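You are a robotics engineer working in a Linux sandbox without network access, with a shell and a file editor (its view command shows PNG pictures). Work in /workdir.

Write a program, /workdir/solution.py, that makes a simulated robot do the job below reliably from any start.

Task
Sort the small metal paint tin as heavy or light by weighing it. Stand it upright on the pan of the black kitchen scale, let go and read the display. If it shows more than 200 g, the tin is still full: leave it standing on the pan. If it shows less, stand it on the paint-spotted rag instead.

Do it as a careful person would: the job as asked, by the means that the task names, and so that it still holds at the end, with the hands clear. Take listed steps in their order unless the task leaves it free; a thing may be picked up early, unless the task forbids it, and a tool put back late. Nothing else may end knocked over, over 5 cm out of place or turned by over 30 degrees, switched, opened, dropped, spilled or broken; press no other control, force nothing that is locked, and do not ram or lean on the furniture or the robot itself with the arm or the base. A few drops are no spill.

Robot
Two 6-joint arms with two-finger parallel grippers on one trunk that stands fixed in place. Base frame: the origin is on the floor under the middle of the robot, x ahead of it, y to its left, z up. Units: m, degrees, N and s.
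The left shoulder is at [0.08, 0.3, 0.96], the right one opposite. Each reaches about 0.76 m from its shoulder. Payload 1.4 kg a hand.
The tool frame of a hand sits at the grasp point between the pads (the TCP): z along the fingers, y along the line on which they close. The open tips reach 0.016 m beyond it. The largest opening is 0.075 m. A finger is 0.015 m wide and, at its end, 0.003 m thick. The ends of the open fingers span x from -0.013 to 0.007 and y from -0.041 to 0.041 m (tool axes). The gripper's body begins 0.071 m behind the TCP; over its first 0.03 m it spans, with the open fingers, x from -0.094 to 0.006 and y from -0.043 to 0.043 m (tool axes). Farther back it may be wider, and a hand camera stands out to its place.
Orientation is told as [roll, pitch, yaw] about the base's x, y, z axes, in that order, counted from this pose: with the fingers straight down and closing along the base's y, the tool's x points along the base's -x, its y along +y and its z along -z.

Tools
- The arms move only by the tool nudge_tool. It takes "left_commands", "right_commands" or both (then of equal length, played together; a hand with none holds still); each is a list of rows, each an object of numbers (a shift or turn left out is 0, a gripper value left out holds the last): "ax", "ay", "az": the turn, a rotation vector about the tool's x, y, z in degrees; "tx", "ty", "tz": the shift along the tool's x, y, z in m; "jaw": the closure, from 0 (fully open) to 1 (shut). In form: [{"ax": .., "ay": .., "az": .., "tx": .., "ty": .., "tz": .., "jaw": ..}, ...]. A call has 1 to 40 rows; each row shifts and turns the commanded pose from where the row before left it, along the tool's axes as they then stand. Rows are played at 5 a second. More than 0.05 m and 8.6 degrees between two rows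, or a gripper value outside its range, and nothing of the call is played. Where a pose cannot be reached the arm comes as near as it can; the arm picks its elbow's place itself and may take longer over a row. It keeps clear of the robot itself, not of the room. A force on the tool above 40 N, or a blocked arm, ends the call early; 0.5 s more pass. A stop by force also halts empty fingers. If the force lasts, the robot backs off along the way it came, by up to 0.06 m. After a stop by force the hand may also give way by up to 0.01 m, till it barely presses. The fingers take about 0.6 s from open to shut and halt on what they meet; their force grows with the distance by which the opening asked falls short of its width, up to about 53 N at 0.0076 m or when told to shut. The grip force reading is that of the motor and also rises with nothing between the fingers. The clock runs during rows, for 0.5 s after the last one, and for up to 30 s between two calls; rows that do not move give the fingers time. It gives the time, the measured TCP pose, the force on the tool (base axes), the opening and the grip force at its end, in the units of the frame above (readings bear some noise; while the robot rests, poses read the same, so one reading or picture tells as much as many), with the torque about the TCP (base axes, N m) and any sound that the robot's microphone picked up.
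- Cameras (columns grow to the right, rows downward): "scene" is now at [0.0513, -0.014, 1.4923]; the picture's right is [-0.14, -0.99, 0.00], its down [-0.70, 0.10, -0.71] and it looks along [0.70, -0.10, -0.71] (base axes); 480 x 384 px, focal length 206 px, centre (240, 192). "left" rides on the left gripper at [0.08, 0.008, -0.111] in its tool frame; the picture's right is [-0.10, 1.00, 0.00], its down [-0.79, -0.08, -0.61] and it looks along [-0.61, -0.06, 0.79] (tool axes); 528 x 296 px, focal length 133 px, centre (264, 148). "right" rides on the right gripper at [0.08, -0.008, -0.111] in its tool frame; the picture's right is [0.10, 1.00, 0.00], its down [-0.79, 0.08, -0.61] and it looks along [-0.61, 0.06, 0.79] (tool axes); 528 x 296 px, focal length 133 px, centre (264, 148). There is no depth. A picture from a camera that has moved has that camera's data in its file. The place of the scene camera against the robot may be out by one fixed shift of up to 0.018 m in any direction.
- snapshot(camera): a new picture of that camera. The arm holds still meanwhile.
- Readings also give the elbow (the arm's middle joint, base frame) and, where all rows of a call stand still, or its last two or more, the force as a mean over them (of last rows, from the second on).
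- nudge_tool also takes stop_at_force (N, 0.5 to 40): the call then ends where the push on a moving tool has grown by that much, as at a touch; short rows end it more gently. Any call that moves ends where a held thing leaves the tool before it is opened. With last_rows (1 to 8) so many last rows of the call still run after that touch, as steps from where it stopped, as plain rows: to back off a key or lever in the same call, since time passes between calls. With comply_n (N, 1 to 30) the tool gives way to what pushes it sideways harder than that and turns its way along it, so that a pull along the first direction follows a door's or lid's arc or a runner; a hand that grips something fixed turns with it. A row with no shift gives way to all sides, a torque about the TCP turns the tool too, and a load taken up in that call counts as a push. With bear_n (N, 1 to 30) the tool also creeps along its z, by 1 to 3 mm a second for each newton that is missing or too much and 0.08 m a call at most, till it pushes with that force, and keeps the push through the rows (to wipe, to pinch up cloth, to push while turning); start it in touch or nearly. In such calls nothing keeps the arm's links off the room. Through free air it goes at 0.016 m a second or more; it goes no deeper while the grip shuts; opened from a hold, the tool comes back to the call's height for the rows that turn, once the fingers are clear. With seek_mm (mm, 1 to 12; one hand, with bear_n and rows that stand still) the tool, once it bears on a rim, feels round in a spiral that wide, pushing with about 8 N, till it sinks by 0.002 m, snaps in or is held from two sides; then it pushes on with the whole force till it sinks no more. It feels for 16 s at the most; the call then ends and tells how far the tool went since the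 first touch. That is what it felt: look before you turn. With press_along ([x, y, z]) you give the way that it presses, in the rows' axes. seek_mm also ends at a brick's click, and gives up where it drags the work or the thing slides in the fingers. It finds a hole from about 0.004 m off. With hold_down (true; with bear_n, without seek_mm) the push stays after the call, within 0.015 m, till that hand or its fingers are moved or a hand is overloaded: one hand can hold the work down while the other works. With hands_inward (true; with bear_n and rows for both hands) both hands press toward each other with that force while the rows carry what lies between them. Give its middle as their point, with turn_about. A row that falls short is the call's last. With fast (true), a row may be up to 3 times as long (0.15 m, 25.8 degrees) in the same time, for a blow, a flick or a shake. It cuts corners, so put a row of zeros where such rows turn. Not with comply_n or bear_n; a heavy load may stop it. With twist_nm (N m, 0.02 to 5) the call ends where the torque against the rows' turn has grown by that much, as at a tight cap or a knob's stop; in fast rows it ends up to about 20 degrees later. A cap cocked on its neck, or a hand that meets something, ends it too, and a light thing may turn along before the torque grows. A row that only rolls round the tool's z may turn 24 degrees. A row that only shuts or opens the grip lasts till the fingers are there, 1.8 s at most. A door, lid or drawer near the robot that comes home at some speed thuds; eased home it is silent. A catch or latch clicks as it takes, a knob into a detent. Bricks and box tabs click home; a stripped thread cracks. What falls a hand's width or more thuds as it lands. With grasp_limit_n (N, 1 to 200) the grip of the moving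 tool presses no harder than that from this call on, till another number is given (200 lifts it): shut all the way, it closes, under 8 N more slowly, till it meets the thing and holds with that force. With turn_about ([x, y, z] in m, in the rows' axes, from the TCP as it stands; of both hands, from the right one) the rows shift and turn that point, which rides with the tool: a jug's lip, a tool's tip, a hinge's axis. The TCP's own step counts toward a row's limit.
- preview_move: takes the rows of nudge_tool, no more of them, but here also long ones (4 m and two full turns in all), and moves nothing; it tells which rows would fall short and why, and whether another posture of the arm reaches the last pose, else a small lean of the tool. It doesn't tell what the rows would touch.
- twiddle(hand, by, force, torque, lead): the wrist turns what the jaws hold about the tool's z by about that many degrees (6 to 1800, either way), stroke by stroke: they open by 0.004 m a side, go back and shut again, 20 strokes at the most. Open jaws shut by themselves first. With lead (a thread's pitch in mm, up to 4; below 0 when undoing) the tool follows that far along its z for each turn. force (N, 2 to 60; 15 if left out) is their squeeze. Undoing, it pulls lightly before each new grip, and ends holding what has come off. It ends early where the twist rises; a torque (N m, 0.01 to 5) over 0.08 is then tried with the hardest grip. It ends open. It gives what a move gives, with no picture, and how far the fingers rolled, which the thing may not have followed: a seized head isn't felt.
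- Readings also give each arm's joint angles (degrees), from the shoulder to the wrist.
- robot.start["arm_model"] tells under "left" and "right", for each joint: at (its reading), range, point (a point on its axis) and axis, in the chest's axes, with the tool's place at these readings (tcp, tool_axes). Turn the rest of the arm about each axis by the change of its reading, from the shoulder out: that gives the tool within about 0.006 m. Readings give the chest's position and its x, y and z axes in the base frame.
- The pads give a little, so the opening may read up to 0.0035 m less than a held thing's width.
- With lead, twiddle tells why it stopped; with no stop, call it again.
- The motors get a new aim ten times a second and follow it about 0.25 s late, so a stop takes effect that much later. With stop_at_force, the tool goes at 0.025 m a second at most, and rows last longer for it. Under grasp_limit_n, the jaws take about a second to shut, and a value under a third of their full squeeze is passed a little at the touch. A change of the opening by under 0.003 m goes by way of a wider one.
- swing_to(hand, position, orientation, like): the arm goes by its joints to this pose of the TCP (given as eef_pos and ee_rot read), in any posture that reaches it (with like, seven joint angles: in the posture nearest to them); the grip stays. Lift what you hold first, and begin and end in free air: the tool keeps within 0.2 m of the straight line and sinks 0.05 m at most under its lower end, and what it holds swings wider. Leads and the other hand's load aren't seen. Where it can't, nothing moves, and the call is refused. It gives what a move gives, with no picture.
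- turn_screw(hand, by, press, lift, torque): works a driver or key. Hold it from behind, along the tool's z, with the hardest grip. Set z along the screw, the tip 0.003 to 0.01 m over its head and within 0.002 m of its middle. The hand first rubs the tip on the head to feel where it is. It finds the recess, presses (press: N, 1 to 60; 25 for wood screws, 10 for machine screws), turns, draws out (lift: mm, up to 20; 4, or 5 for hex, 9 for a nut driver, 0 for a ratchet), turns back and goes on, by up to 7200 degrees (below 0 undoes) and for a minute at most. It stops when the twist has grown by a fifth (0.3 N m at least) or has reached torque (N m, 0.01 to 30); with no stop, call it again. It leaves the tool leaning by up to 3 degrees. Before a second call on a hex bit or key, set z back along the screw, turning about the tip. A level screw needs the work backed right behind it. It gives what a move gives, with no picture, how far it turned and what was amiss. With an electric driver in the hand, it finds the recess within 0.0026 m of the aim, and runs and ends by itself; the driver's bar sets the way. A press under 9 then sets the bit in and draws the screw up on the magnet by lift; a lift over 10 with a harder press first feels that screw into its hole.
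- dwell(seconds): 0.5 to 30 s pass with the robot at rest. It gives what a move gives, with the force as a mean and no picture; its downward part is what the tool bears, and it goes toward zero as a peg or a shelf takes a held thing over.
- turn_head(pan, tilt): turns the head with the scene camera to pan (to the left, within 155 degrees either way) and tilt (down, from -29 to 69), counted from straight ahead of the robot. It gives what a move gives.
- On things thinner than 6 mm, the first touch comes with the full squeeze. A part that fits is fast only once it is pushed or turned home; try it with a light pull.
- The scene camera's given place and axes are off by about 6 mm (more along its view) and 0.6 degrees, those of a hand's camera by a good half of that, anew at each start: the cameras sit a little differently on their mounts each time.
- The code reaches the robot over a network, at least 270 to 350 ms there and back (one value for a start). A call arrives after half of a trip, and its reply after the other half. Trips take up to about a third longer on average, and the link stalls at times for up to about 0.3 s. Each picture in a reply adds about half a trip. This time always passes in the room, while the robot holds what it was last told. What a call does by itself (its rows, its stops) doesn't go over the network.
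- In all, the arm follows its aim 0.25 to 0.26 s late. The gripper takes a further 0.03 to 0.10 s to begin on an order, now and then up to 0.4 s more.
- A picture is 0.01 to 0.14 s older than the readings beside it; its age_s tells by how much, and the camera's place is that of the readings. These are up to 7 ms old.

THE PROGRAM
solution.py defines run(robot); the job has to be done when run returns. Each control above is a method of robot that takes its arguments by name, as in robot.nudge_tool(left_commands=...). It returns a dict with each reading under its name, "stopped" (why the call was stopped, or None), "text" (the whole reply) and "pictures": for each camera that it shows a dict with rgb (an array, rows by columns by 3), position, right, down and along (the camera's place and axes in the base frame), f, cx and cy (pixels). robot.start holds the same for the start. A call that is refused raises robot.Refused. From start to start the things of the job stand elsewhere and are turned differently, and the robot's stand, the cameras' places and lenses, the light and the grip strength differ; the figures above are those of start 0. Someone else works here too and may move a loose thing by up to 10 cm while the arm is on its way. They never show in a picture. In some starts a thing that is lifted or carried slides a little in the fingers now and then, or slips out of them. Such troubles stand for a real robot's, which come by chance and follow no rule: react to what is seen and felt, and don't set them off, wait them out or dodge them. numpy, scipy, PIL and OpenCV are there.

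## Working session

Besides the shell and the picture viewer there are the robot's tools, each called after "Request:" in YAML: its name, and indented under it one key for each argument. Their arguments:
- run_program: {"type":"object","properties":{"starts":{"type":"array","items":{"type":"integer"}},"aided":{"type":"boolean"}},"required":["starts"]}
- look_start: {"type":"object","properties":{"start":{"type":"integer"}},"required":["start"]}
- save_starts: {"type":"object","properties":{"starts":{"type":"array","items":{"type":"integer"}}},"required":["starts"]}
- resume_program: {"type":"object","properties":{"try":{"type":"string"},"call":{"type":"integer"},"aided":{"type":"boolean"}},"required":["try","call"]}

Start 0 reads:
clock: 0.0
left_eef_pos: [0.3992, 0.3011, 0.8858]
left_ee_rot: [-0.4, -0.6, -0.1]
left_wrist_force: [0.4, 0.9, 0.5]
left_wrist_torque: [0.01, 0.0, 0.01]
left_grip_width: 0.0751
left_gripper_force: 0.0
left_joint angles: [-0.4, 26.6, 0.0, 93.2, 59.6, 89.6, -0.4]
left_elbow: [0.1983, 0.2984, 1.1981]
right_eef_pos: [0.3976, -0.2993, 0.8846]
right_ee_rot: [-0.4, -0.1, 0.5]
right_wrist_force: [0.3, -0.7, -0.7]
right_wrist_torque: [0.0, 0.02, 0.0]
right_grip_width: 0.075
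right_gripper_force: 0.1
right_joint angles: [0.3, 26.8, 0.0, 93.3, 59.8, 90.4, -0.2]
right_elbow: [0.2005, -0.2993, 1.1949]
chest position: [0.0001, -0.0001, 0.96]
chest axes: [[1.0, 0.0, 0.0], [0.0, 1.0, 0.0], [0.0, 0.0, 1.0]]
head pan, tilt: [-8.2, 44.9]
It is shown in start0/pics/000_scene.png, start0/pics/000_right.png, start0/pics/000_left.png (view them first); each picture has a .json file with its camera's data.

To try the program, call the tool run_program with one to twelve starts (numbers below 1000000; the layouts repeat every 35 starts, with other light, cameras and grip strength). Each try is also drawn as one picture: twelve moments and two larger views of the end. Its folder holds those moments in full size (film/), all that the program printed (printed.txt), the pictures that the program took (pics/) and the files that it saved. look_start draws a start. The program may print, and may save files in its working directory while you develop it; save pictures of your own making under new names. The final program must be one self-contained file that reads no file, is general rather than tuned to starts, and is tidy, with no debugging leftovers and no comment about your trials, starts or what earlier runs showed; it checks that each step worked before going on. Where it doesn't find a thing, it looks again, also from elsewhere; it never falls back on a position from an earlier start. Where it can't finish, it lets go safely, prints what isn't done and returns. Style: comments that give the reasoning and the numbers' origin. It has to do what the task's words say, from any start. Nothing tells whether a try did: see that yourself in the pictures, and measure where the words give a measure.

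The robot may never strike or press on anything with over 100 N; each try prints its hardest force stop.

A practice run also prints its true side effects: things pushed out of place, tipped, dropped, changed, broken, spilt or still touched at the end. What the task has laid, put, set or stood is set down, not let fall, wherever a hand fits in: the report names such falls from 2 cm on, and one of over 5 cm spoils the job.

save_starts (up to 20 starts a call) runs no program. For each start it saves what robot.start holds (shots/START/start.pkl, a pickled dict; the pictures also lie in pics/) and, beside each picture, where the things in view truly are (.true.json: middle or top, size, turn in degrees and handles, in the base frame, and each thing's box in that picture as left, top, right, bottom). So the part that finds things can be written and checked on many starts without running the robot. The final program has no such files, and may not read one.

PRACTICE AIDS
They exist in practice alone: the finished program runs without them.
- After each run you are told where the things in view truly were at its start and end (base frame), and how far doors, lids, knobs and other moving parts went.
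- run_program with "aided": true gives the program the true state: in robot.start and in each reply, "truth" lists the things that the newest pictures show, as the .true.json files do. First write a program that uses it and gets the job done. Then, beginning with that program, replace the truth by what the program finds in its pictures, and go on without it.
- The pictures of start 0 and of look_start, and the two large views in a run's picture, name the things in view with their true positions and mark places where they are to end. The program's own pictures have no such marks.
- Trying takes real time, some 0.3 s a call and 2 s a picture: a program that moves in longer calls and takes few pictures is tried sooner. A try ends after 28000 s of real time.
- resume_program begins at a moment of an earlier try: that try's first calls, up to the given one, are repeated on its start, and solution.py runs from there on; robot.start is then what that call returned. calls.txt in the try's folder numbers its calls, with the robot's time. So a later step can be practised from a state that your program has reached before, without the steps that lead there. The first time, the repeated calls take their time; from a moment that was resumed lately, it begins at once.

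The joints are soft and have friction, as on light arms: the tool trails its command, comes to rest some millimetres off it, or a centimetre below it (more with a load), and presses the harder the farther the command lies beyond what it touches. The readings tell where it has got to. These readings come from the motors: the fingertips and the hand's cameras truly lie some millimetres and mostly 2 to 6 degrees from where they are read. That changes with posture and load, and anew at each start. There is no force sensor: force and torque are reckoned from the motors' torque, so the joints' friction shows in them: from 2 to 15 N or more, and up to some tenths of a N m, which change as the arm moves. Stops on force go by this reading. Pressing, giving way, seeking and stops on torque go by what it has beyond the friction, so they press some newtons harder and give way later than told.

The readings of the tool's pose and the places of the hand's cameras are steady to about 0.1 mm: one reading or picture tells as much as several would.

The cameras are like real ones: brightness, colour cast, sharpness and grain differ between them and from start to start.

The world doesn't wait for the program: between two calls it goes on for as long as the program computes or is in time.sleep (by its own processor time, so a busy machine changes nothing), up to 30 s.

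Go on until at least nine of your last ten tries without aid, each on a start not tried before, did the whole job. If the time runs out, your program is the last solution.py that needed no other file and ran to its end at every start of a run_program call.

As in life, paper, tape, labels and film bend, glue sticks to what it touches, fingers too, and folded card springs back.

```bash
cd /workdir; ls -laR . | head -50; cat start0/pics/*.json; nproc; python3 --version; python3 -c "import cv2, scipy, numpy; print(cv2.__version__, scipy.__version__, numpy.__version__)"
```

```text
.:
total 16
drwxr-xr-x  4 agent agent 4096 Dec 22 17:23 .
drwxr-xr-x 22 root  root  4096 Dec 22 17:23 ..
drwxr-xr-x  2 agent agent 4096 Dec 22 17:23 pics
drwxr-xr-x  3 agent agent 4096 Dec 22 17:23 start0

./pics:
total 8
drwxr-xr-x 2 agent agent 4096 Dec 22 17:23 .
drwxr-xr-x 4 agent agent 4096 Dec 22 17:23 ..

./start0:
total 12
drwxr-xr-x 3 agent agent 4096 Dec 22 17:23 .
drwxr-xr-x 4 agent agent 4096 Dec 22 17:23 ..
drwxr-xr-x 2 agent agent 4096 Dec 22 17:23 pics

./start0/pics:
total 692
drwxr-xr-x 2 agent agent   4096 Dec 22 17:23 .
drwxr-xr-x 3 agent agent   4096 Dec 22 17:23 ..
-rw-r--r-- 1 agent agent    199 Jan  1  1970 000_left.json
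-rw-r--r-- 1 agent agent 216287 Jan  1  1970 000_left.png
-rw-r--r-- 1 agent agent    197 Jan  1  1970 000_right.json
-rw-r--r-- 1 agent agent 223034 Jan  1  1970 000_right.png
-rw-r--r-- 1 agent agent    199 Jan  1  1970 000_scene.json
-rw-r--r-- 1 agent agent 242977 Jan  1  1970 000_scene.png
{"position": [0.3163, 0.3103, 0.9954], "right": [0.0986, 0.9951, -0.0059], "down": [0.7808, -0.0737, 0.6204], "along": [0.6169, -0.0658, -0.7843], "f": 133.0, "cx": 264.0, "cy": 148.0, "age_s": 0.04}{"position": [0.3176, -0.3076, 0.995], "right": [-0.1053, 0.9944, -0.0058], "down": [0.7852, 0.0867, 0.6131], "along": [0.6103, 0.06, -0.7899], "f": 133.0, "cx": 264.0, "cy": 148.0, "age_s": 0.024}{"position": [0.0513, -0.014, 1.4923], "right": [-0.1424, -0.9898, 0.0], "down": [-0.6986, 0.1005, -0.7084], "along": [0.7012, -0.1008, -0.7058], "f": 205.8, "cx": 240.0, "cy": 192.0, "age_s": 0.034}2
Python 3.13.15
4.12.0 1.16.1 2.3.5
```

View /workdir/start0/pics/000_scene.png

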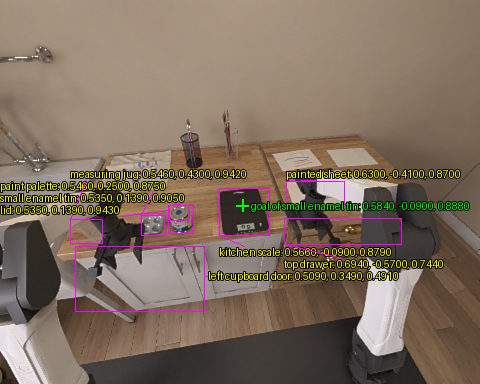

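View /workdir/start0/pics/000_right.png

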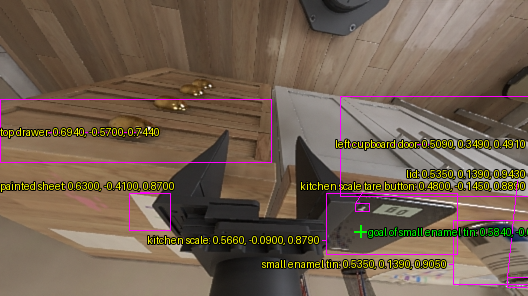

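View /workdir/start0/pics/000_left.png

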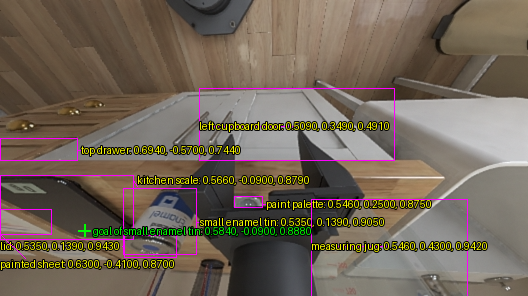

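Request:
save_starts:
  starts: [0,1,2,3,4,5,6,7,8,9,10,11,12,13,14,15,16,17,18,19]

```text
shots/0: start.pkl, pics/000_scene.true.json, pics/000_right.true.json, pics/000_left.true.json
shots/1: start.pkl, pics/000_scene.true.json, pics/000_right.true.json, pics/000_left.true.json
shots/2: start.pkl, pics/000_scene.true.json, pics/000_right.true.json, pics/000_left.true.json
shots/3: start.pkl, pics/000_scene.true.json, pics/000_right.true.json, pics/000_left.true.json
shots/4: start.pkl, pics/000_scene.true.json, pics/000_right.true.json, pics/000_left.true.json
shots/5: start.pkl, pics/000_scene.true.json, pics/000_right.true.json, pics/000_left.true.json
shots/6: start.pkl, pics/000_scene.true.json, pics/000_right.true.json, pics/000_left.true.json
shots/7: start.pkl, pics/000_scene.true.json, pics/000_right.true.json, pics/000_left.true.json
shots/8: start.pkl, pics/000_scene.true.json, pics/000_right.true.json, pics/000_left.true.json
shots/9: start.pkl, pics/000_scene.true.json, pics/000_right.true.json, pics/000_left.true.json
shots/10: start.pkl, pics/000_scene.true.json, pics/000_right.true.json, pics/000_left.true.json
shots/11: start.pkl, pics/000_scene.true.json, pics/000_right.true.json, pics/000_left.true.json
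shots/12: start.pkl, pics/000_scene.true.json, pics/000_right.true.json, pics/000_left.true.json
shots/13: start.pkl, pics/000_scene.true.json, pics/000_right.true.json, pics/000_left.true.json
shots/14: start.pkl, pics/000_scene.true.json, pics/000_right.true.json, pics/000_left.true.json
shots/15: start.pkl, pics/000_scene.true.json, pics/000_right.true.json, pics/000_left.true.json
shots/16: start.pkl, pics/000_scene.true.json, pics/000_right.true.json, pics/000_left.true.json
shots/17: start.pkl, pics/000_scene.true.json, pics/000_right.true.json, pics/000_left.true.json
shots/18: start.pkl, pics/000_scene.true.json, pics/000_right.true.json, pics/000_left.true.json
shots/19: start.pkl, pics/000_scene.true.json, pics/000_right.true.json, pics/000_left.true.json
```

```bash
cd /workdir; ls -R shots/0; cat shots/0/pics/*.true.json; python3 -c "
import pickle
d=pickle.load(open('shots/0/start.pkl','rb'))
for k,v in d.items():
    if k=='pictures':
        for c,p in v.items(): print(c,{a:(b if a!='rgb' else b.shape) for a,b in p.items()})
    else: print(k,':',v)
"
```

```text
shots/0:
pics
start.pkl

shots/0/pics:
000_left.json
000_left.png
000_left.true.json
000_right.json
000_right.png
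000_right.true.json
000_scene.json
000_scene.png
000_scene.true.json
{"time_s": 0.0, "things": [{"name": "small enamel tin", "centre": [0.535, 0.139, 0.905], "size": [0.072, 0.072, 0.071], "yaw": -119.0, "tilt": 0, "foot_top_z": [0.87, 0.941], "box": [123, 188, 196, 254]}, {"name": "kitchen scale pan", "top": [0.584, -0.09, 0.888], "size": [0.146, 0.14], "yaw": -90.0}, {"name": "paint palette", "centre": [0.546, 0.25, 0.875], "size": [0.08, 0.08, 0.011], "yaw": 0.0, "tilt": 0, "foot_top_z": [0.87, 0.881], "box": [234, 196, 262, 207]}, {"name": "kitchen scale tare button", "centre": [0.48, -0.145, 0.889], "handles": [[0.48, -0.145, 0.891]], "moves": "slides", "axis": [0.0, 0.0, -1.0], "now": -0.0, "shut_open": [0.0, 0.002]}, {"name": "measuring jug", "centre": [0.546, 0.43, 0.942], "size": [0.173, 0.12, 0.145], "yaw": 90.0, "tilt": 0, "foot_top_z": [0.87, 1.015], "handles": [[0.546, 0.51, 0.95]], "box": [311, 199, 467, 296]}, {"name": "lid", "centre": [0.535, 0.139, 0.943], "size": [0.071, 0.071, 0.004], "yaw": -119.0, "tilt": 0, "foot_top_z": [0.942, 0.945], "box": [124, 235, 176, 257]}, {"name": "painted sheet", "centre": [0.63, -0.41, 0.87], "corners": [[0.564, -0.3, 0.87], [0.549, -0.51, 0.87], [0.696, -0.52, 0.87], [0.711, -0.31, 0.871]], "top_z": 0.871, "own_corners": [[0.696, -0.52, 0.87], [0.711, -0.31, 0.871], [0.564, -0.3, 0.87], [0.549, -0.51, 0.87]], "lies_open": 1.0, "box": [0, 209, 51, 234]}, {"name": "kitchen scale", "centre": [0.566, -0.09, 0.879], "size": [0.17, 0.22, 0.018], "yaw": -90.0, "tilt": 0, "foot_top_z": [0.87, 0.888], "box": [0, 175, 133, 239]}, {"name": "left cupboard door", "centre": [0.509, 0.349, 0.491], "handles": [[0.462, 0.187, 0.707]], "moves": "turns", "axis": [0.0, 0.0, -1.0], "pivot": [0.5, 0.548, 0.49], "now": 0.0, "shut_open": [0.0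, 108.0], "box": [199, 88, 394, 160]}, {"name": "top drawer", "centre": [0.694, -0.57, 0.744], "handles": [[0.476, -0.57, 0.759]], "moves": "slides", "axis": [-1.0, 0.0, 0.0], "now": 0.0, "shut_open": [0.0, 0.445], "box": [0, 138, 77, 160]}]}{"time_s": 0.0, "things": [{"name": "small enamel tin", "centre": [0.535, 0.139, 0.905], "size": [0.072, 0.072, 0.071], "yaw": -119.0, "tilt": 0, "foot_top_z": [0.87, 0.941], "box": [453, 220, 528, 284]}, {"name": "kitchen scale pan", "top": [0.584, -0.09, 0.888], "size": [0.146, 0.14], "yaw": -90.0}, {"name": "paint palette", "centre": [0.546, 0.25, 0.875], "size": [0.08, 0.08, 0.011], "yaw": 0.0, "tilt": 0, "foot_top_z": [0.87, 0.881]}, {"name": "kitchen scale tare button", "centre": [0.48, -0.145, 0.889], "handles": [[0.48, -0.145, 0.891]], "moves": "slides", "axis": [0.0, 0.0, -1.0], "now": -0.0, "shut_open": [0.0, 0.002], "box": [355, 203, 369, 211]}, {"name": "measuring jug", "centre": [0.546, 0.43, 0.942], "size": [0.173, 0.12, 0.145], "yaw": 90.0, "tilt": 0, "foot_top_z": [0.87, 1.015], "handles": [[0.546, 0.51, 0.95]]}, {"name": "lid", "centre": [0.535, 0.139, 0.943], "size": [0.071, 0.071, 0.004], "yaw": -119.0, "tilt": 0, "foot_top_z": [0.942, 0.945], "box": [507, 277, 528, 287]}, {"name": "painted sheet", "centre": [0.63, -0.41, 0.87], "corners": [[0.564, -0.3, 0.87], [0.549, -0.51, 0.87], [0.696, -0.52, 0.87], [0.711, -0.31, 0.871]], "top_z": 0.871, "own_corners": [[0.696, -0.52, 0.87], [0.711, -0.31, 0.871], [0.564, -0.3, 0.87], [0.549, -0.51, 0.87]], "lies_open": 1.0, "box": [129, 193, 170, 230]}, {"name": "kitchen scale", "centre": [0.566, -0.09, 0.879], "size": [0.17, 0.22, 0.018], "yaw": -90.0, "tilt": 0, "foot_top_z": [0.87, 0.888], "box": [326, 193, 457, 254]}, {"name": "left cupboard door", "centre": [0.509, 0.349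, 0.491], "handles": [[0.462, 0.187, 0.707]], "moves": "turns", "axis": [0.0, 0.0, -1.0], "pivot": [0.5, 0.548, 0.49], "now": 0.0, "shut_open": [0.0, 108.0], "box": [340, 96, 528, 196]}, {"name": "top drawer", "centre": [0.694, -0.57, 0.744], "handles": [[0.476, -0.57, 0.759]], "moves": "slides", "axis": [-1.0, 0.0, 0.0], "now": 0.0, "shut_open": [0.0, 0.445], "box": [0, 99, 271, 162]}]}{"time_s": 0.0, "things": [{"name": "small enamel tin", "centre": [0.535, 0.139, 0.905], "size": [0.072, 0.072, 0.071], "yaw": -119.0, "tilt": 0, "foot_top_z": [0.87, 0.941], "box": [168, 205, 193, 233]}, {"name": "kitchen scale pan", "top": [0.584, -0.09, 0.888], "size": [0.146, 0.14], "yaw": -90.0}, {"name": "paint palette", "centre": [0.546, 0.25, 0.875], "size": [0.08, 0.08, 0.011], "yaw": 0.0, "tilt": 0, "foot_top_z": [0.87, 0.881], "box": [141, 215, 164, 235]}, {"name": "kitchen scale tare button", "centre": [0.48, -0.145, 0.889], "handles": [[0.48, -0.145, 0.891]], "moves": "slides", "axis": [0.0, 0.0, -1.0], "now": -0.0, "shut_open": [0.0, 0.002]}, {"name": "measuring jug", "centre": [0.546, 0.43, 0.942], "size": [0.173, 0.12, 0.145], "yaw": 90.0, "tilt": 0, "foot_top_z": [0.87, 1.015], "handles": [[0.546, 0.51, 0.95]], "box": [70, 219, 102, 243]}, {"name": "lid", "centre": [0.535, 0.139, 0.943], "size": [0.071, 0.071, 0.004], "yaw": -119.0, "tilt": 0, "foot_top_z": [0.942, 0.945], "box": [169, 205, 188, 220]}, {"name": "painted sheet", "centre": [0.63, -0.41, 0.87], "corners": [[0.564, -0.3, 0.87], [0.549, -0.51, 0.87], [0.696, -0.52, 0.87], [0.711, -0.31, 0.871]], "top_z": 0.871, "own_corners": [[0.696, -0.52, 0.87], [0.711, -0.31, 0.871], [0.564, -0.3, 0.87], [0.549, -0.51, 0.87]], "lies_open": 1.0, "box": [286, 181, 344, 206]}, {"name": "kitchen scale", "centre": [0.566, -0.09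, 0.879], "size": [0.17, 0.22, 0.018], "yaw": -90.0, "tilt": 0, "foot_top_z": [0.87, 0.888], "box": [219, 188, 269, 235]}, {"name": "left cupboard door", "centre": [0.509, 0.349, 0.491], "handles": [[0.462, 0.187, 0.707]], "moves": "turns", "axis": [0.0, 0.0, -1.0], "pivot": [0.5, 0.548, 0.49], "now": 0.0, "shut_open": [0.0, 108.0], "box": [75, 246, 204, 311]}, {"name": "top drawer", "centre": [0.694, -0.57, 0.744], "handles": [[0.476, -0.57, 0.759]], "moves": "slides", "axis": [-1.0, 0.0, 0.0], "now": 0.0, "shut_open": [0.0, 0.445], "box": [284, 218, 401, 244]}]}stopped : None
text : clock: 0.0
left_eef_pos: [0.3992, 0.3011, 0.8858]
left_ee_rot: [-0.4, -0.6, -0.1]
left_wrist_force: [0.4, 0.9, 0.5]
left_wrist_torque: [0.01, 0.0, 0.01]
left_grip_width: 0.0751
left_gripper_force: 0.0
left_joint angles: [-0.4, 26.6, 0.0, 93.2, 59.6, 89.6, -0.4]
left_elbow: [0.1983, 0.2984, 1.1981]
right_eef_pos: [0.3976, -0.2993, 0.8846]
right_ee_rot: [-0.4, -0.1, 0.5]
right_wrist_force: [0.3, -0.7, -0.7]
right_wrist_torque: [0.0, 0.02, 0.0]
right_grip_width: 0.075
right_gripper_force: 0.1
right_joint angles: [0.3, 26.8, 0.0, 93.3, 59.8, 90.4, -0.2]
right_elbow: [0.2005, -0.2993, 1.1949]
chest position: [0.0001, -0.0001, 0.96]
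chest axes: [[1.0, 0.0, 0.0], [0.0, 1.0, 0.0], [0.0, 0.0, 1.0]]
head pan, tilt: [-8.2, 44.9]
clock : 0.0
left_eef_pos : [0.3992, 0.3011, 0.8858]
left_ee_rot : [-0.4, -0.6, -0.1]
left_wrist_force : [0.4, 0.9, 0.5]
left_wrist_torque : [0.01, 0.0, 0.01]
left_grip_width : 0.0751
left_gripper_force : 0.0
left_joint angles : [-0.4, 26.6, 0.0, 93.2, 59.6, 89.6, -0.4]
left_elbow : [0.1983, 0.2984, 1.1981]
right_eef_pos : [0.3976, -0.2993, 0.8846]
right_ee_rot : [-0.4, -0.1, 0.5]
right_wrist_force : [0.3, -0.7, -0.7]
right_wrist_torque : [0.0, 0.02, 0.0]
right_grip_width : 0.075
right_gripper_force : 0.1
right_joint angles : [0.3, 26.8, 0.0, 93.3, 59.8, 90.4, -0.2]
right_elbow : [0.2005, -0.2993, 1.1949]
chest position : [0.0001, -0.0001, 0.96]
chest axes : [[1.0, 0.0, 0.0], [0.0, 1.0, 0.0], [0.0, 0.0, 1.0]]
head pan, tilt : [-8.2, 44.9]
scene {'position': array([ 0.0513, -0.014 ,  1.4923]), 'right': array([-0.1424, -0.9898,  0.    ]), 'down': array([-0.6986,  0.1005, -0.7084]), 'along': array([ 0.7012, -0.1008, -0.7058]), 'f': 205.8, 'cx': 240.0, 'cy': 192.0, 'age_s': 0.034, 'rgb': (384, 480, 3)}
right {'position': array([ 0.3176, -0.3076,  0.995 ]), 'right': array([-0.1053,  0.9944, -0.0058]), 'down': array([0.7852, 0.0867, 0.6131]), 'along': array([ 0.6103,  0.06  , -0.7899]), 'f': 133.0, 'cx': 264.0, 'cy': 148.0, 'age_s': 0.024, 'rgb': (296, 528, 3)}
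left {'position': array([0.3163, 0.3103, 0.9954]), 'right': array([ 0.0986,  0.9951, -0.0059]), 'down': array([ 0.7808, -0.0737,  0.6204]), 'along': array([ 0.6169, -0.0658, -0.7843]), 'f': 133.0, 'cx': 264.0, 'cy': 148.0, 'age_s': 0.04, 'rgb': (296, 528, 3)}
arm_model : {'left': {'at': [-0.36, 26.58, 0.0, 93.18, 59.64, 89.56, -0.43], 'range': [[-148.0, 173.0], [-88.0, 118.0], [0.0, 0.0], [2.0, 175.0], [-88.0, 88.0], [2.0, 178.0], [-118.0, 118.0]], 'point': [[0.06, 0.3, -0.0409], [0.08, 0.3001, 0.0], [0.08, 0.3001, 0.0], [0.1981, 0.3008, 0.2361], [0.4406, 0.3024, 0.1665], [0.4809, 0.3026, 0.093], [0.4417, 0.3021, 0.0572]], 'axis': [[0.0, 0.0, -1.0], [-0.0063, 1.0, 0.0], [0.0, 0.0, 0.0], [-0.0063, 1.0, 0.0], [-0.0063, 1.0, 0.0], [0.9999, 0.0063, 0.0104], [-0.0105, 0.0077, 0.9999]], 'slides': [False, False, False, False, False, False, False], 'tcp': [0.3991, 0.3012, -0.0742], 'tool_axes': [[-0.9999, 0.0012, -0.0105], [0.0012, 1.0, -0.0077], [0.0105, -0.0077, -0.9999]]}, 'right': {'at': [0.28, 26.79, 0.0, 93.25, 59.83, 90.37, -0.17], 'range': [[-148.0, 173.0], [-88.0, 118.0], [0.0, 0.0], [2.0, 175.0], [-88.0, 88.0], [2.0, 178.0], [-118.0, 118.0]], 'point': [[0.06, -0.3, -0.0409], [0.08, -0.2999, 0.0], [0.08, -0.2999, 0.0], [0.199, -0.2993, 0.2357], [0.4411, -0.2981, 0.1649], [0.4808, -0.2979, 0.091], [0.4414, -0.2983, 0.0556]], 'axis': [[0.0, 0.0, 1.0], [-0.0049, 1.0, 0.0], [0.0, 0.0, 0.0], [-0.0049, 1.0, 0.0], [-0.0049, 1.0, 0.0], [-1.0, -0.0049, -0.0022], [0.0023, -0.0064, -1.0]], 'slides': [False, False, False, False, False, False, False], 'tcp': [0.3977, -0.2995, -0.0755], 'tool_axes': [[-1.0, -0.0079, -0.0022], [-0.0079, 0.9999, -0.0064], [0.0023, -0.0064, -1.0]]}}
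```

Request:
save_starts:
  starts: [20,21,22,23,24]

```text
shots/20: start.pkl, pics/000_scene.true.json, pics/000_right.true.json, pics/000_left.true.json
shots/21: start.pkl, pics/000_scene.true.json, pics/000_right.true.json, pics/000_left.true.json
shots/22: start.pkl, pics/000_scene.true.json, pics/000_right.true.json, pics/000_left.true.json
shots/23: start.pkl, pics/000_scene.true.json, pics/000_right.true.json, pics/000_left.true.json
shots/24: start.pkl, pics/000_scene.true.json, pics/000_right.true.json, pics/000_left.true.json
```

```bash
cd /workdir; mkdir -p dev view; cat > dev/summ.py <<'E'
import pickle, json, numpy as np, cv2
for s in range(25):
    d=pickle.load(open(f'shots/{s}/start.pkl','rb'))
    th={}
    for c in ('scene','left','right'):
        for t in json.load(open(f'shots/{s}/pics/000_{c}.true.json'))['things']:
            th[t['name']]=t
    print('---',s,d['head pan, tilt'],d['left_eef_pos'],d['right_eef_pos'],d['chest position'], d['pictures']['scene']['f'], d['pictures']['left']['f'])
    for n,t in th.items():
        if 'door' in n or 'drawer' in n or n=='lid': continue
        print('   ',n,t.get('centre',t.get('top')),t.get('size'),t.get('yaw'),t.get('corners',''))
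E
python3 dev/summ.py
python3 - <<'E'
import pickle, numpy as np, cv2
for k in range(0,25,6):
    ims=[]
    for s in range(k,k+6):
        if s>=25: ims.append(np.zeros_like(ims[0])); continue
        d=pickle.load(open(f'/workdir/shots/{s}/start.pkl','rb'))
        im=d['pictures']['scene']['rgb'][80:300,40:440,::-1].copy()
        im=cv2.resize(im,None,fx=2.2,fy=2.2,interpolation=cv2.INTER_CUBIC)
        cv2.putText(im,str(s),(5,25),0,1,(0,255,255),2)
        ims.append(im)
    cv2.imwrite(f'/workdir/view/m{k}.png',np.vstack([np.hstack(ims[i:i+2]) for i in (0,2,4)]))
E
```

```text
--- 0 [-8.2, 44.9] [0.3992, 0.3011, 0.8858] [0.3976, -0.2993, 0.8846] [0.0001, -0.0001, 0.96] 205.8 133.0
    small enamel tin [0.535, 0.139, 0.905] [0.072, 0.072, 0.071] -119.0 
    kitchen scale pan [0.584, -0.09, 0.888] [0.146, 0.14] -90.0 
    paint palette [0.546, 0.25, 0.875] [0.08, 0.08, 0.011] 0.0 
    kitchen scale tare button [0.48, -0.145, 0.889] None None 
    measuring jug [0.546, 0.43, 0.942] [0.173, 0.12, 0.145] 90.0 
    painted sheet [0.63, -0.41, 0.87] None None [[0.564, -0.3, 0.87], [0.549, -0.51, 0.87], [0.696, -0.52, 0.87], [0.711, -0.31, 0.871]]
    kitchen scale [0.566, -0.09, 0.879] [0.17, 0.22, 0.018] -90.0 
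--- 1 [0.0, 35.4] [0.3989, 0.3008, 0.8858] [0.3984, -0.2996, 0.8845] [0.0, -0.0002, 0.9601] 203.8 133.0
    small enamel tin [0.609, 0.094, 0.905] [0.072, 0.072, 0.071] 142.0 
    kitchen scale pan [0.587, -0.14, 0.888] [0.146, 0.14] -90.0 
    measuring jug [0.549, 0.38, 0.942] [0.173, 0.12, 0.145] 90.0 
    paint palette [0.549, 0.2, 0.875] [0.08, 0.08, 0.011] 0.0 
    kitchen scale [0.569, -0.14, 0.879] [0.17, 0.22, 0.018] -90.0 
    painted sheet [0.63, -0.46, 0.87] None None [[0.564, -0.35, 0.87], [0.549, -0.56, 0.87], [0.696, -0.57, 0.87], [0.711, -0.36, 0.871]]
--- 2 [16.9, 33.9] [0.399, 0.2985, 0.8855] [0.3976, -0.3001, 0.8846] [0.0002, -0.0001, 0.9599] 181.2 133.0
    small enamel tin [0.678, 0.141, 0.905] [0.072, 0.072, 0.071] -156.0 
    kitchen scale pan [0.637, -0.04, 0.888] [0.146, 0.14] -90.0 
    paint palette [0.599, 0.3, 0.875] [0.08, 0.08, 0.011] 0.0 
    painted sheet [0.63, -0.36, 0.87] None None [[0.564, -0.25, 0.87], [0.549, -0.46, 0.87], [0.696, -0.47, 0.87], [0.711, -0.26, 0.871]]
    kitchen scale tare button [0.533, -0.095, 0.889] None None 
    measuring jug [0.599, 0.48, 0.942] [0.173, 0.12, 0.145] 90.0 
    kitchen scale [0.619, -0.04, 0.879] [0.17, 0.22, 0.018] -90.0 
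--- 3 [-15.9, 30.5] [0.3985, 0.299, 0.8848] [0.3974, -0.2995, 0.8842] [-0.0001, 0.0, 0.96] 196.9 133.0
    small enamel tin [0.698, 0.101, 0.905] [0.072, 0.072, 0.071] 97.0 
    kitchen scale pan [0.738, -0.128, 0.888] [0.146, 0.14] -90.0 
    kitchen scale tare button [0.634, -0.183, 0.889] None None 
    painted sheet [0.68, -0.41, 0.87] None None [[0.614, -0.3, 0.87], [0.599, -0.51, 0.87], [0.746, -0.52, 0.87], [0.761, -0.31, 0.871]]
    paint palette [0.7, 0.212, 0.875] [0.08, 0.08, 0.011] 0.0 
    measuring jug [0.7, 0.393, 0.942] [0.173, 0.12, 0.145] 90.0 
    kitchen scale [0.72, -0.128, 0.879] [0.17, 0.22, 0.018] -90.0 
--- 4 [0.5, 50.0] [0.3979, 0.2992, 0.8842] [0.3989, -0.3011, 0.8842] [0.0001, 0.0, 0.96] 197.9 133.0
    small enamel tin [0.507, 0.09, 0.905] [0.072, 0.072, 0.071] 114.0 
    kitchen scale pan [0.688, -0.159, 0.888] [0.146, 0.14] -90.0 
    kitchen scale tare button [0.584, -0.214, 0.889] None None 
    painted sheet [0.63, -0.41, 0.87] None None [[0.564, -0.3, 0.87], [0.549, -0.51, 0.87], [0.696, -0.52, 0.87], [0.711, -0.31, 0.871]]
    measuring jug [0.65, 0.361, 0.942] [0.173, 0.12, 0.145] 90.0 
    paint palette [0.65, 0.181, 0.875] [0.08, 0.08, 0.011] 0.0 
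    kitchen scale [0.67, -0.159, 0.879] [0.17, 0.22, 0.018] -90.0 
--- 5 [-4.3, 58.0] [0.3972, 0.2973, 0.8852] [0.3978, -0.2995, 0.8842] [-0.0, -0.0002, 0.9602] 230.3 133.0
    small enamel tin [0.6, 0.185, 0.905] [0.072, 0.072, 0.071] -6.0 
    kitchen scale pan [0.621, -0.04, 0.888] [0.146, 0.14] -90.0 
    paint palette [0.583, 0.3, 0.875] [0.08, 0.08, 0.011] 0.0 
    kitchen scale tare button [0.517, -0.095, 0.889] None None 
    painted sheet [0.63, -0.36, 0.87] None None [[0.564, -0.25, 0.87], [0.549, -0.46, 0.87], [0.696, -0.47, 0.87], [0.711, -0.26, 0.871]]
    measuring jug [0.583, 0.48, 0.942] [0.173, 0.12, 0.145] 90.0 
    kitchen scale [0.603, -0.04, 0.879] [0.17, 0.22, 0.018] -90.0 
--- 6 [0.8, 55.0] [0.3978, 0.2998, 0.8856] [0.3975, -0.3005, 0.8846] [0.0, 0.0, 0.96] 211.4 133.0
    small enamel tin [0.608, -0.075, 0.905] [0.072, 0.072, 0.071] 95.0 
    kitchen scale pan [0.688, -0.218, 0.888] [0.146, 0.14] -90.0 
    kitchen scale tare button [0.584, -0.273, 0.889] None None 
    measuring jug [0.65, 0.302, 0.942] [0.173, 0.12, 0.145] 90.0 
    painted sheet [0.63, -0.46, 0.87] None None [[0.564, -0.35, 0.87], [0.549, -0.56, 0.87], [0.696, -0.57, 0.87], [0.711, -0.36, 0.871]]
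    kitchen scale [0.67, -0.218, 0.879] [0.17, 0.22, 0.018] -90.0 
    paint palette [0.65, 0.122, 0.875] [0.08, 0.08, 0.011] 0.0 
--- 7 [3.2, 53.8] [0.3975, 0.2972, 0.8851] [0.398, -0.3033, 0.8845] [0.0, -0.0001, 0.9601] 206.4 133.0
    small enamel tin [0.553, 0.121, 0.905] [0.072, 0.072, 0.071] 2.0 
    kitchen scale pan [0.573, -0.04, 0.888] [0.146, 0.14] -90.0 
    paint palette [0.535, 0.3, 0.875] [0.08, 0.08, 0.011] 0.0 
    kitchen scale tare button [0.469, -0.095, 0.889] None None 
    measuring jug [0.535, 0.48, 0.942] [0.173, 0.12, 0.145] 90.0 
    painted sheet [0.63, -0.36, 0.87] None None [[0.564, -0.25, 0.87], [0.549, -0.46, 0.87], [0.696, -0.47, 0.87], [0.711, -0.26, 0.871]]
    kitchen scale [0.555, -0.04, 0.879] [0.17, 0.22, 0.018] -90.0 
--- 8 [0.4, 40.4] [0.3975, 0.3034, 0.8852] [0.3963, -0.3008, 0.8843] [-0.0001, -0.0001, 0.9601] 185.7 133.0
    small enamel tin [0.541, 0.055, 0.905] [0.072, 0.072, 0.071] 12.0 
    kitchen scale pan [0.688, -0.104, 0.888] [0.146, 0.14] -90.0 
    kitchen scale tare button [0.584, -0.159, 0.889] None None 
    painted sheet [0.63, -0.36, 0.87] None None [[0.564, -0.25, 0.87], [0.549, -0.46, 0.87], [0.696, -0.47, 0.87], [0.711, -0.26, 0.871]]
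    paint palette [0.65, 0.236, 0.875] [0.08, 0.08, 0.011] 0.0 
    measuring jug [0.65, 0.416, 0.942] [0.173, 0.12, 0.145] 90.0 
    kitchen scale [0.67, -0.104, 0.879] [0.17, 0.22, 0.018] -90.0 
--- 9 [7.8, 54.4] [0.3971, 0.3001, 0.8852] [0.3978, -0.3029, 0.8845] [0.0, -0.0002, 0.9598] 249.0 133.0
    small enamel tin [0.679, 0.052, 0.905] [0.072, 0.072, 0.071] -43.0 
    kitchen scale pan [0.688, -0.139, 0.888] [0.146, 0.14] -90.0 
    kitchen scale tare button [0.584, -0.194, 0.889] None None 
    painted sheet [0.63, -0.41, 0.87] None None [[0.564, -0.3, 0.87], [0.549, -0.51, 0.87], [0.696, -0.52, 0.87], [0.711, -0.31, 0.871]]
    measuring jug [0.65, 0.381, 0.942] [0.173, 0.12, 0.145] 90.0 
    paint palette [0.65, 0.201, 0.875] [0.08, 0.08, 0.011] 0.0 
    kitchen scale [0.67, -0.139, 0.879] [0.17, 0.22, 0.018] -90.0 
--- 10 [-11.7, 40.7] [0.3966, 0.3033, 0.8853] [0.3982, -0.3021, 0.8845] [-0.0, 0.0, 0.96] 215.4 133.0
    small enamel tin [0.618, 0.1, 0.905] [0.072, 0.072, 0.071] 24.0 
    kitchen scale pan [0.605, -0.14, 0.888] [0.146, 0.14] -90.0 
    measuring jug [0.567, 0.38, 0.942] [0.173, 0.12, 0.145] 90.0 
    paint palette [0.567, 0.2, 0.875] [0.08, 0.08, 0.011] 0.0 
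    kitchen scale [0.587, -0.14, 0.879] [0.17, 0.22, 0.018] -90.0 
    painted sheet [0.63, -0.46, 0.87] None None [[0.564, -0.35, 0.87], [0.549, -0.56, 0.87], [0.696, -0.57, 0.87], [0.711, -0.36, 0.871]]
--- 11 [13.3, 53.4] [0.3983, 0.3003, 0.8848] [0.3955, -0.2996, 0.8841] [0.0001, -0.0, 0.96] 237.9 133.0
    small enamel tin [0.578, 0.208, 0.905] [0.072, 0.072, 0.071] 99.0 
    kitchen scale pan [0.688, 0.016, 0.888] [0.146, 0.14] -90.0 
    painted sheet [0.63, -0.36, 0.87] None None [[0.564, -0.25, 0.87], [0.549, -0.46, 0.87], [0.696, -0.47, 0.87], [0.711, -0.26, 0.871]]
    paint palette [0.65, 0.356, 0.875] [0.08, 0.08, 0.011] 0.0 
    kitchen scale tare button [0.584, -0.039, 0.889] None None 
    measuring jug [0.65, 0.537, 0.942] [0.173, 0.12, 0.145] 90.0 
    kitchen scale [0.67, 0.016, 0.879] [0.17, 0.22, 0.018] -90.0 
--- 12 [-15.3, 60.2] [0.3969, 0.2989, 0.8855] [0.3985, -0.3031, 0.8846] [-0.0001, -0.0001, 0.96] 200.8 133.0
    small enamel tin [0.53, 0.062, 0.905] [0.072, 0.072, 0.071] 153.0 
    kitchen scale pan [0.613, -0.09, 0.888] [0.146, 0.14] -90.0 
    paint palette [0.575, 0.25, 0.875] [0.08, 0.08, 0.011] 0.0 
    kitchen scale tare button [0.509, -0.145, 0.889] None None 
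    measuring jug [0.575, 0.43, 0.942] [0.173, 0.12, 0.145] 90.0 
    painted sheet [0.63, -0.41, 0.87] None None [[0.564, -0.3, 0.87], [0.549, -0.51, 0.87], [0.696, -0.52, 0.87], [0.711, -0.31, 0.871]]
    kitchen scale [0.595, -0.09, 0.879] [0.17, 0.22, 0.018] -90.0 
--- 13 [-12.2, 50.6] [0.3973, 0.3033, 0.885] [0.397, -0.3021, 0.8844] [0.0001, -0.0, 0.96] 224.5 133.0
    small enamel tin [0.593, 0.004, 0.905] [0.072, 0.072, 0.071] 70.0 
    kitchen scale pan [0.688, -0.174, 0.888] [0.146, 0.14] -90.0 
    kitchen scale tare button [0.584, -0.229, 0.889] None None 
    painted sheet [0.63, -0.41, 0.87] None None [[0.564, -0.3, 0.87], [0.549, -0.51, 0.87], [0.696, -0.52, 0.87], [0.711, -0.31, 0.871]]
    measuring jug [0.65, 0.347, 0.942] [0.173, 0.12, 0.145] 90.0 
    paint palette [0.65, 0.166, 0.875] [0.08, 0.08, 0.011] 0.0 
    kitchen scale [0.67, -0.174, 0.879] [0.17, 0.22, 0.018] -90.0 
--- 14 [4.7, 46.9] [0.3973, 0.2977, 0.8854] [0.3984, -0.2989, 0.8843] [0.0001, 0.0, 0.9599] 232.9 133.0
    small enamel tin [0.668, 0.06, 0.905] [0.072, 0.072, 0.071] 124.0 
    kitchen scale pan [0.639, -0.09, 0.888] [0.146, 0.14] -90.0 
    kitchen scale tare button [0.535, -0.145, 0.889] None None 
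    paint palette [0.601, 0.25, 0.875] [0.08, 0.08, 0.011] 0.0 
    measuring jug [0.601, 0.43, 0.942] [0.173, 0.12, 0.145] 90.0 
    painted sheet [0.68, -0.41, 0.87] None None [[0.614, -0.3, 0.87], [0.599, -0.51, 0.87], [0.746, -0.52, 0.87], [0.761, -0.31, 0.871]]
    kitchen scale [0.621, -0.09, 0.879] [0.17, 0.22, 0.018] -90.0 
--- 15 [21.4, 41.9] [0.4, 0.3027, 0.8873] [0.3977, -0.2999, 0.8845] [0.0001, -0.0, 0.9599] 218.0 133.0
    small enamel tin [0.625, 0.234, 0.905] [0.072, 0.072, 0.071] -147.0 
    kitchen scale pan [0.688, 0.031, 0.888] [0.146, 0.14] -90.0 
    painted sheet [0.63, -0.21, 0.87] None None [[0.564, -0.1, 0.87], [0.549, -0.31, 0.87], [0.696, -0.32, 0.87], [0.711, -0.11, 0.871]]
    paint palette [0.65, 0.371, 0.875] [0.08, 0.08, 0.011] 0.0 
    kitchen scale tare button [0.584, -0.024, 0.889] None None 
    measuring jug [0.65, 0.551, 0.942] [0.173, 0.12, 0.145] 90.0 
    kitchen scale [0.67, 0.031, 0.879] [0.17, 0.22, 0.018] -90.0 
--- 16 [20.0, 51.4] [0.3963, 0.2967, 0.8857] [0.3976, -0.303, 0.8845] [0.0002, 0.0001, 0.9601] 206.0 133.0
    small enamel tin [0.6, 0.11, 0.905] [0.072, 0.072, 0.071] -110.0 
    kitchen scale pan [0.589, -0.04, 0.888] [0.146, 0.14] -90.0 
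    paint palette [0.551, 0.3, 0.875] [0.08, 0.08, 0.011] 0.0 
    kitchen scale tare button [0.485, -0.095, 0.889] None None 
    painted sheet [0.63, -0.36, 0.87] None None [[0.564, -0.25, 0.87], [0.549, -0.46, 0.87], [0.696, -0.47, 0.87], [0.711, -0.26, 0.871]]
    measuring jug [0.551, 0.48, 0.942] [0.173, 0.12, 0.145] 90.0 
    kitchen scale [0.571, -0.04, 0.879] [0.17, 0.22, 0.018] -90.0 
--- 17 [8.2, 33.7] [0.3938, 0.2986, 0.8919] [0.3979, -0.3002, 0.8843] [0.0, -0.0, 0.9599] 199.2 133.0
    small enamel tin [0.747, 0.17, 0.905] [0.072, 0.072, 0.071] 138.0 
    kitchen scale pan [0.695, -0.04, 0.888] [0.146, 0.14] -90.0 
    paint palette [0.657, 0.3, 0.875] [0.08, 0.08, 0.011] 0.0 
    kitchen scale tare button [0.591, -0.095, 0.889] None None 
    painted sheet [0.68, -0.36, 0.87] None None [[0.614, -0.25, 0.87], [0.599, -0.46, 0.87], [0.746, -0.47, 0.87], [0.761, -0.26, 0.871]]
    measuring jug [0.657, 0.48, 0.942] [0.173, 0.12, 0.145] 90.0 
    kitchen scale [0.677, -0.04, 0.879] [0.17, 0.22, 0.018] -90.0 
--- 18 [-17.0, 54.0] [0.3978, 0.3015, 0.885] [0.398, -0.3, 0.8846] [0.0, -0.0001, 0.9599] 197.4 133.0
    small enamel tin [0.659, -0.016, 0.905] [0.072, 0.072, 0.071] -138.0 
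    kitchen scale pan [0.688, -0.191, 0.888] [0.146, 0.14] -90.0 
    kitchen scale tare button [0.584, -0.246, 0.889] None None 
    measuring jug [0.65, 0.329, 0.942] [0.173, 0.12, 0.145] 90.0 
    painted sheet [0.63, -0.46, 0.87] None None [[0.564, -0.35, 0.87], [0.549, -0.56, 0.87], [0.696, -0.57, 0.87], [0.711, -0.36, 0.871]]
    kitchen scale [0.67, -0.191, 0.879] [0.17, 0.22, 0.018] -90.0 
    paint palette [0.65, 0.149, 0.875] [0.08, 0.08, 0.011] 0.0 
--- 19 [12.6, 36.1] [0.3968, 0.3025, 0.885] [0.3967, -0.3016, 0.8842] [0.0002, 0.0, 0.9599] 194.3 133.0
    small enamel tin [0.624, 0.105, 0.905] [0.072, 0.072, 0.071] -18.0 
    kitchen scale pan [0.688, -0.039, 0.888] [0.146, 0.14] -90.0 
    paint palette [0.65, 0.301, 0.875] [0.08, 0.08, 0.011] 0.0 
    painted sheet [0.63, -0.41, 0.87] None None [[0.564, -0.3, 0.87], [0.549, -0.51, 0.87], [0.696, -0.52, 0.87], [0.711, -0.31, 0.871]]
    kitchen scale tare button [0.584, -0.094, 0.889] None None 
    measuring jug [0.65, 0.482, 0.942] [0.173, 0.12, 0.145] 90.0 
    kitchen scale [0.67, -0.039, 0.879] [0.17, 0.22, 0.018] -90.0 
--- 20 [11.5, 43.4] [0.3935, 0.2992, 0.8937] [0.3976, -0.303, 0.8833] [-0.0, 0.0, 0.9599] 246.0 133.0
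    small enamel tin [0.651, 0.127, 0.905] [0.072, 0.072, 0.071] -21.0 
    kitchen scale pan [0.605, -0.09, 0.888] [0.146, 0.14] -90.0 
    paint palette [0.567, 0.25, 0.875] [0.08, 0.08, 0.011] 0.0 
    kitchen scale tare button [0.501, -0.145, 0.889] None None 
    measuring jug [0.567, 0.43, 0.942] [0.173, 0.12, 0.145] 90.0 
    painted sheet [0.63, -0.41, 0.87] None None [[0.564, -0.3, 0.87], [0.549, -0.51, 0.87], [0.696, -0.52, 0.87], [0.711, -0.31, 0.871]]
    kitchen scale [0.587, -0.09, 0.879] [0.17, 0.22, 0.018] -90.0 
--- 21 [-19.3, 43.9] [0.3974, 0.3029, 0.885] [0.3973, -0.2995, 0.8845] [0.0001, 0.0001, 0.9599] 214.9 133.0
    small enamel tin [0.571, 0.052, 0.905] [0.072, 0.072, 0.071] -164.0 
    kitchen scale pan [0.622, -0.14, 0.888] [0.146, 0.14] -90.0 
    measuring jug [0.584, 0.38, 0.942] [0.173, 0.12, 0.145] 90.0 
    paint palette [0.584, 0.2, 0.875] [0.08, 0.08, 0.011] 0.0 
    kitchen scale [0.604, -0.14, 0.879] [0.17, 0.22, 0.018] -90.0 
    painted sheet [0.63, -0.46, 0.87] None None [[0.564, -0.35, 0.87], [0.549, -0.56, 0.87], [0.696, -0.57, 0.87], [0.711, -0.36, 0.871]]
--- 22 [-9.0, 48.7] [0.3978, 0.3028, 0.885] [0.3973, -0.3004, 0.8845] [-0.0001, 0.0, 0.9601] 216.5 133.0
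    small enamel tin [0.532, 0.089, 0.905] [0.072, 0.072, 0.071] -79.0 
    kitchen scale pan [0.688, -0.09, 0.888] [0.146, 0.14] -90.0 
    painted sheet [0.63, -0.36, 0.87] None None [[0.564, -0.25, 0.87], [0.549, -0.46, 0.87], [0.696, -0.47, 0.87], [0.711, -0.26, 0.871]]
    kitchen scale tare button [0.584, -0.145, 0.889] None None 
    paint palette [0.65, 0.25, 0.875] [0.08, 0.08, 0.011] 0.0 
    measuring jug [0.65, 0.431, 0.942] [0.173, 0.12, 0.145] 90.0 
    kitchen scale [0.67, -0.09, 0.879] [0.17, 0.22, 0.018] -90.0 
--- 23 [-11.1, 56.6] [0.394, 0.2989, 0.8863] [0.3971, -0.3014, 0.8844] [-0.0001, 0.0, 0.96] 238.3 133.0
    small enamel tin [0.529, 0.105, 0.905] [0.072, 0.072, 0.071] 17.0 
    kitchen scale pan [0.688, -0.053, 0.888] [0.146, 0.14] -90.0 
    paint palette [0.65, 0.287, 0.875] [0.08, 0.08, 0.011] 0.0 
    painted sheet [0.63, -0.41, 0.87] None None [[0.564, -0.3, 0.87], [0.549, -0.51, 0.87], [0.696, -0.52, 0.87], [0.711, -0.31, 0.871]]
    kitchen scale tare button [0.584, -0.108, 0.889] None None 
    measuring jug [0.65, 0.468, 0.942] [0.173, 0.12, 0.145] 90.0 
    kitchen scale [0.67, -0.053, 0.879] [0.17, 0.22, 0.018] -90.0 
--- 24 [9.8, 36.1] [0.3972, 0.2981, 0.8854] [0.3983, -0.3027, 0.8842] [-0.0001, -0.0001, 0.9601] 181.3 133.0
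    small enamel tin [0.512, 0.148, 0.905] [0.072, 0.072, 0.071] -138.0 
    kitchen scale pan [0.688, -0.097, 0.888] [0.146, 0.14] -90.0 
    painted sheet [0.63, -0.36, 0.87] None None [[0.564, -0.25, 0.87], [0.549, -0.46, 0.87], [0.696, -0.47, 0.87], [0.711, -0.26, 0.871]]
    kitchen scale tare button [0.584, -0.152, 0.889] None None 
    paint palette [0.65, 0.243, 0.875] [0.08, 0.08, 0.011] 0.0 
    measuring jug [0.65, 0.423, 0.942] [0.173, 0.12, 0.145] 90.0 
    kitchen scale [0.67, -0.097, 0.879] [0.17, 0.22, 0.018] -90.0 
```

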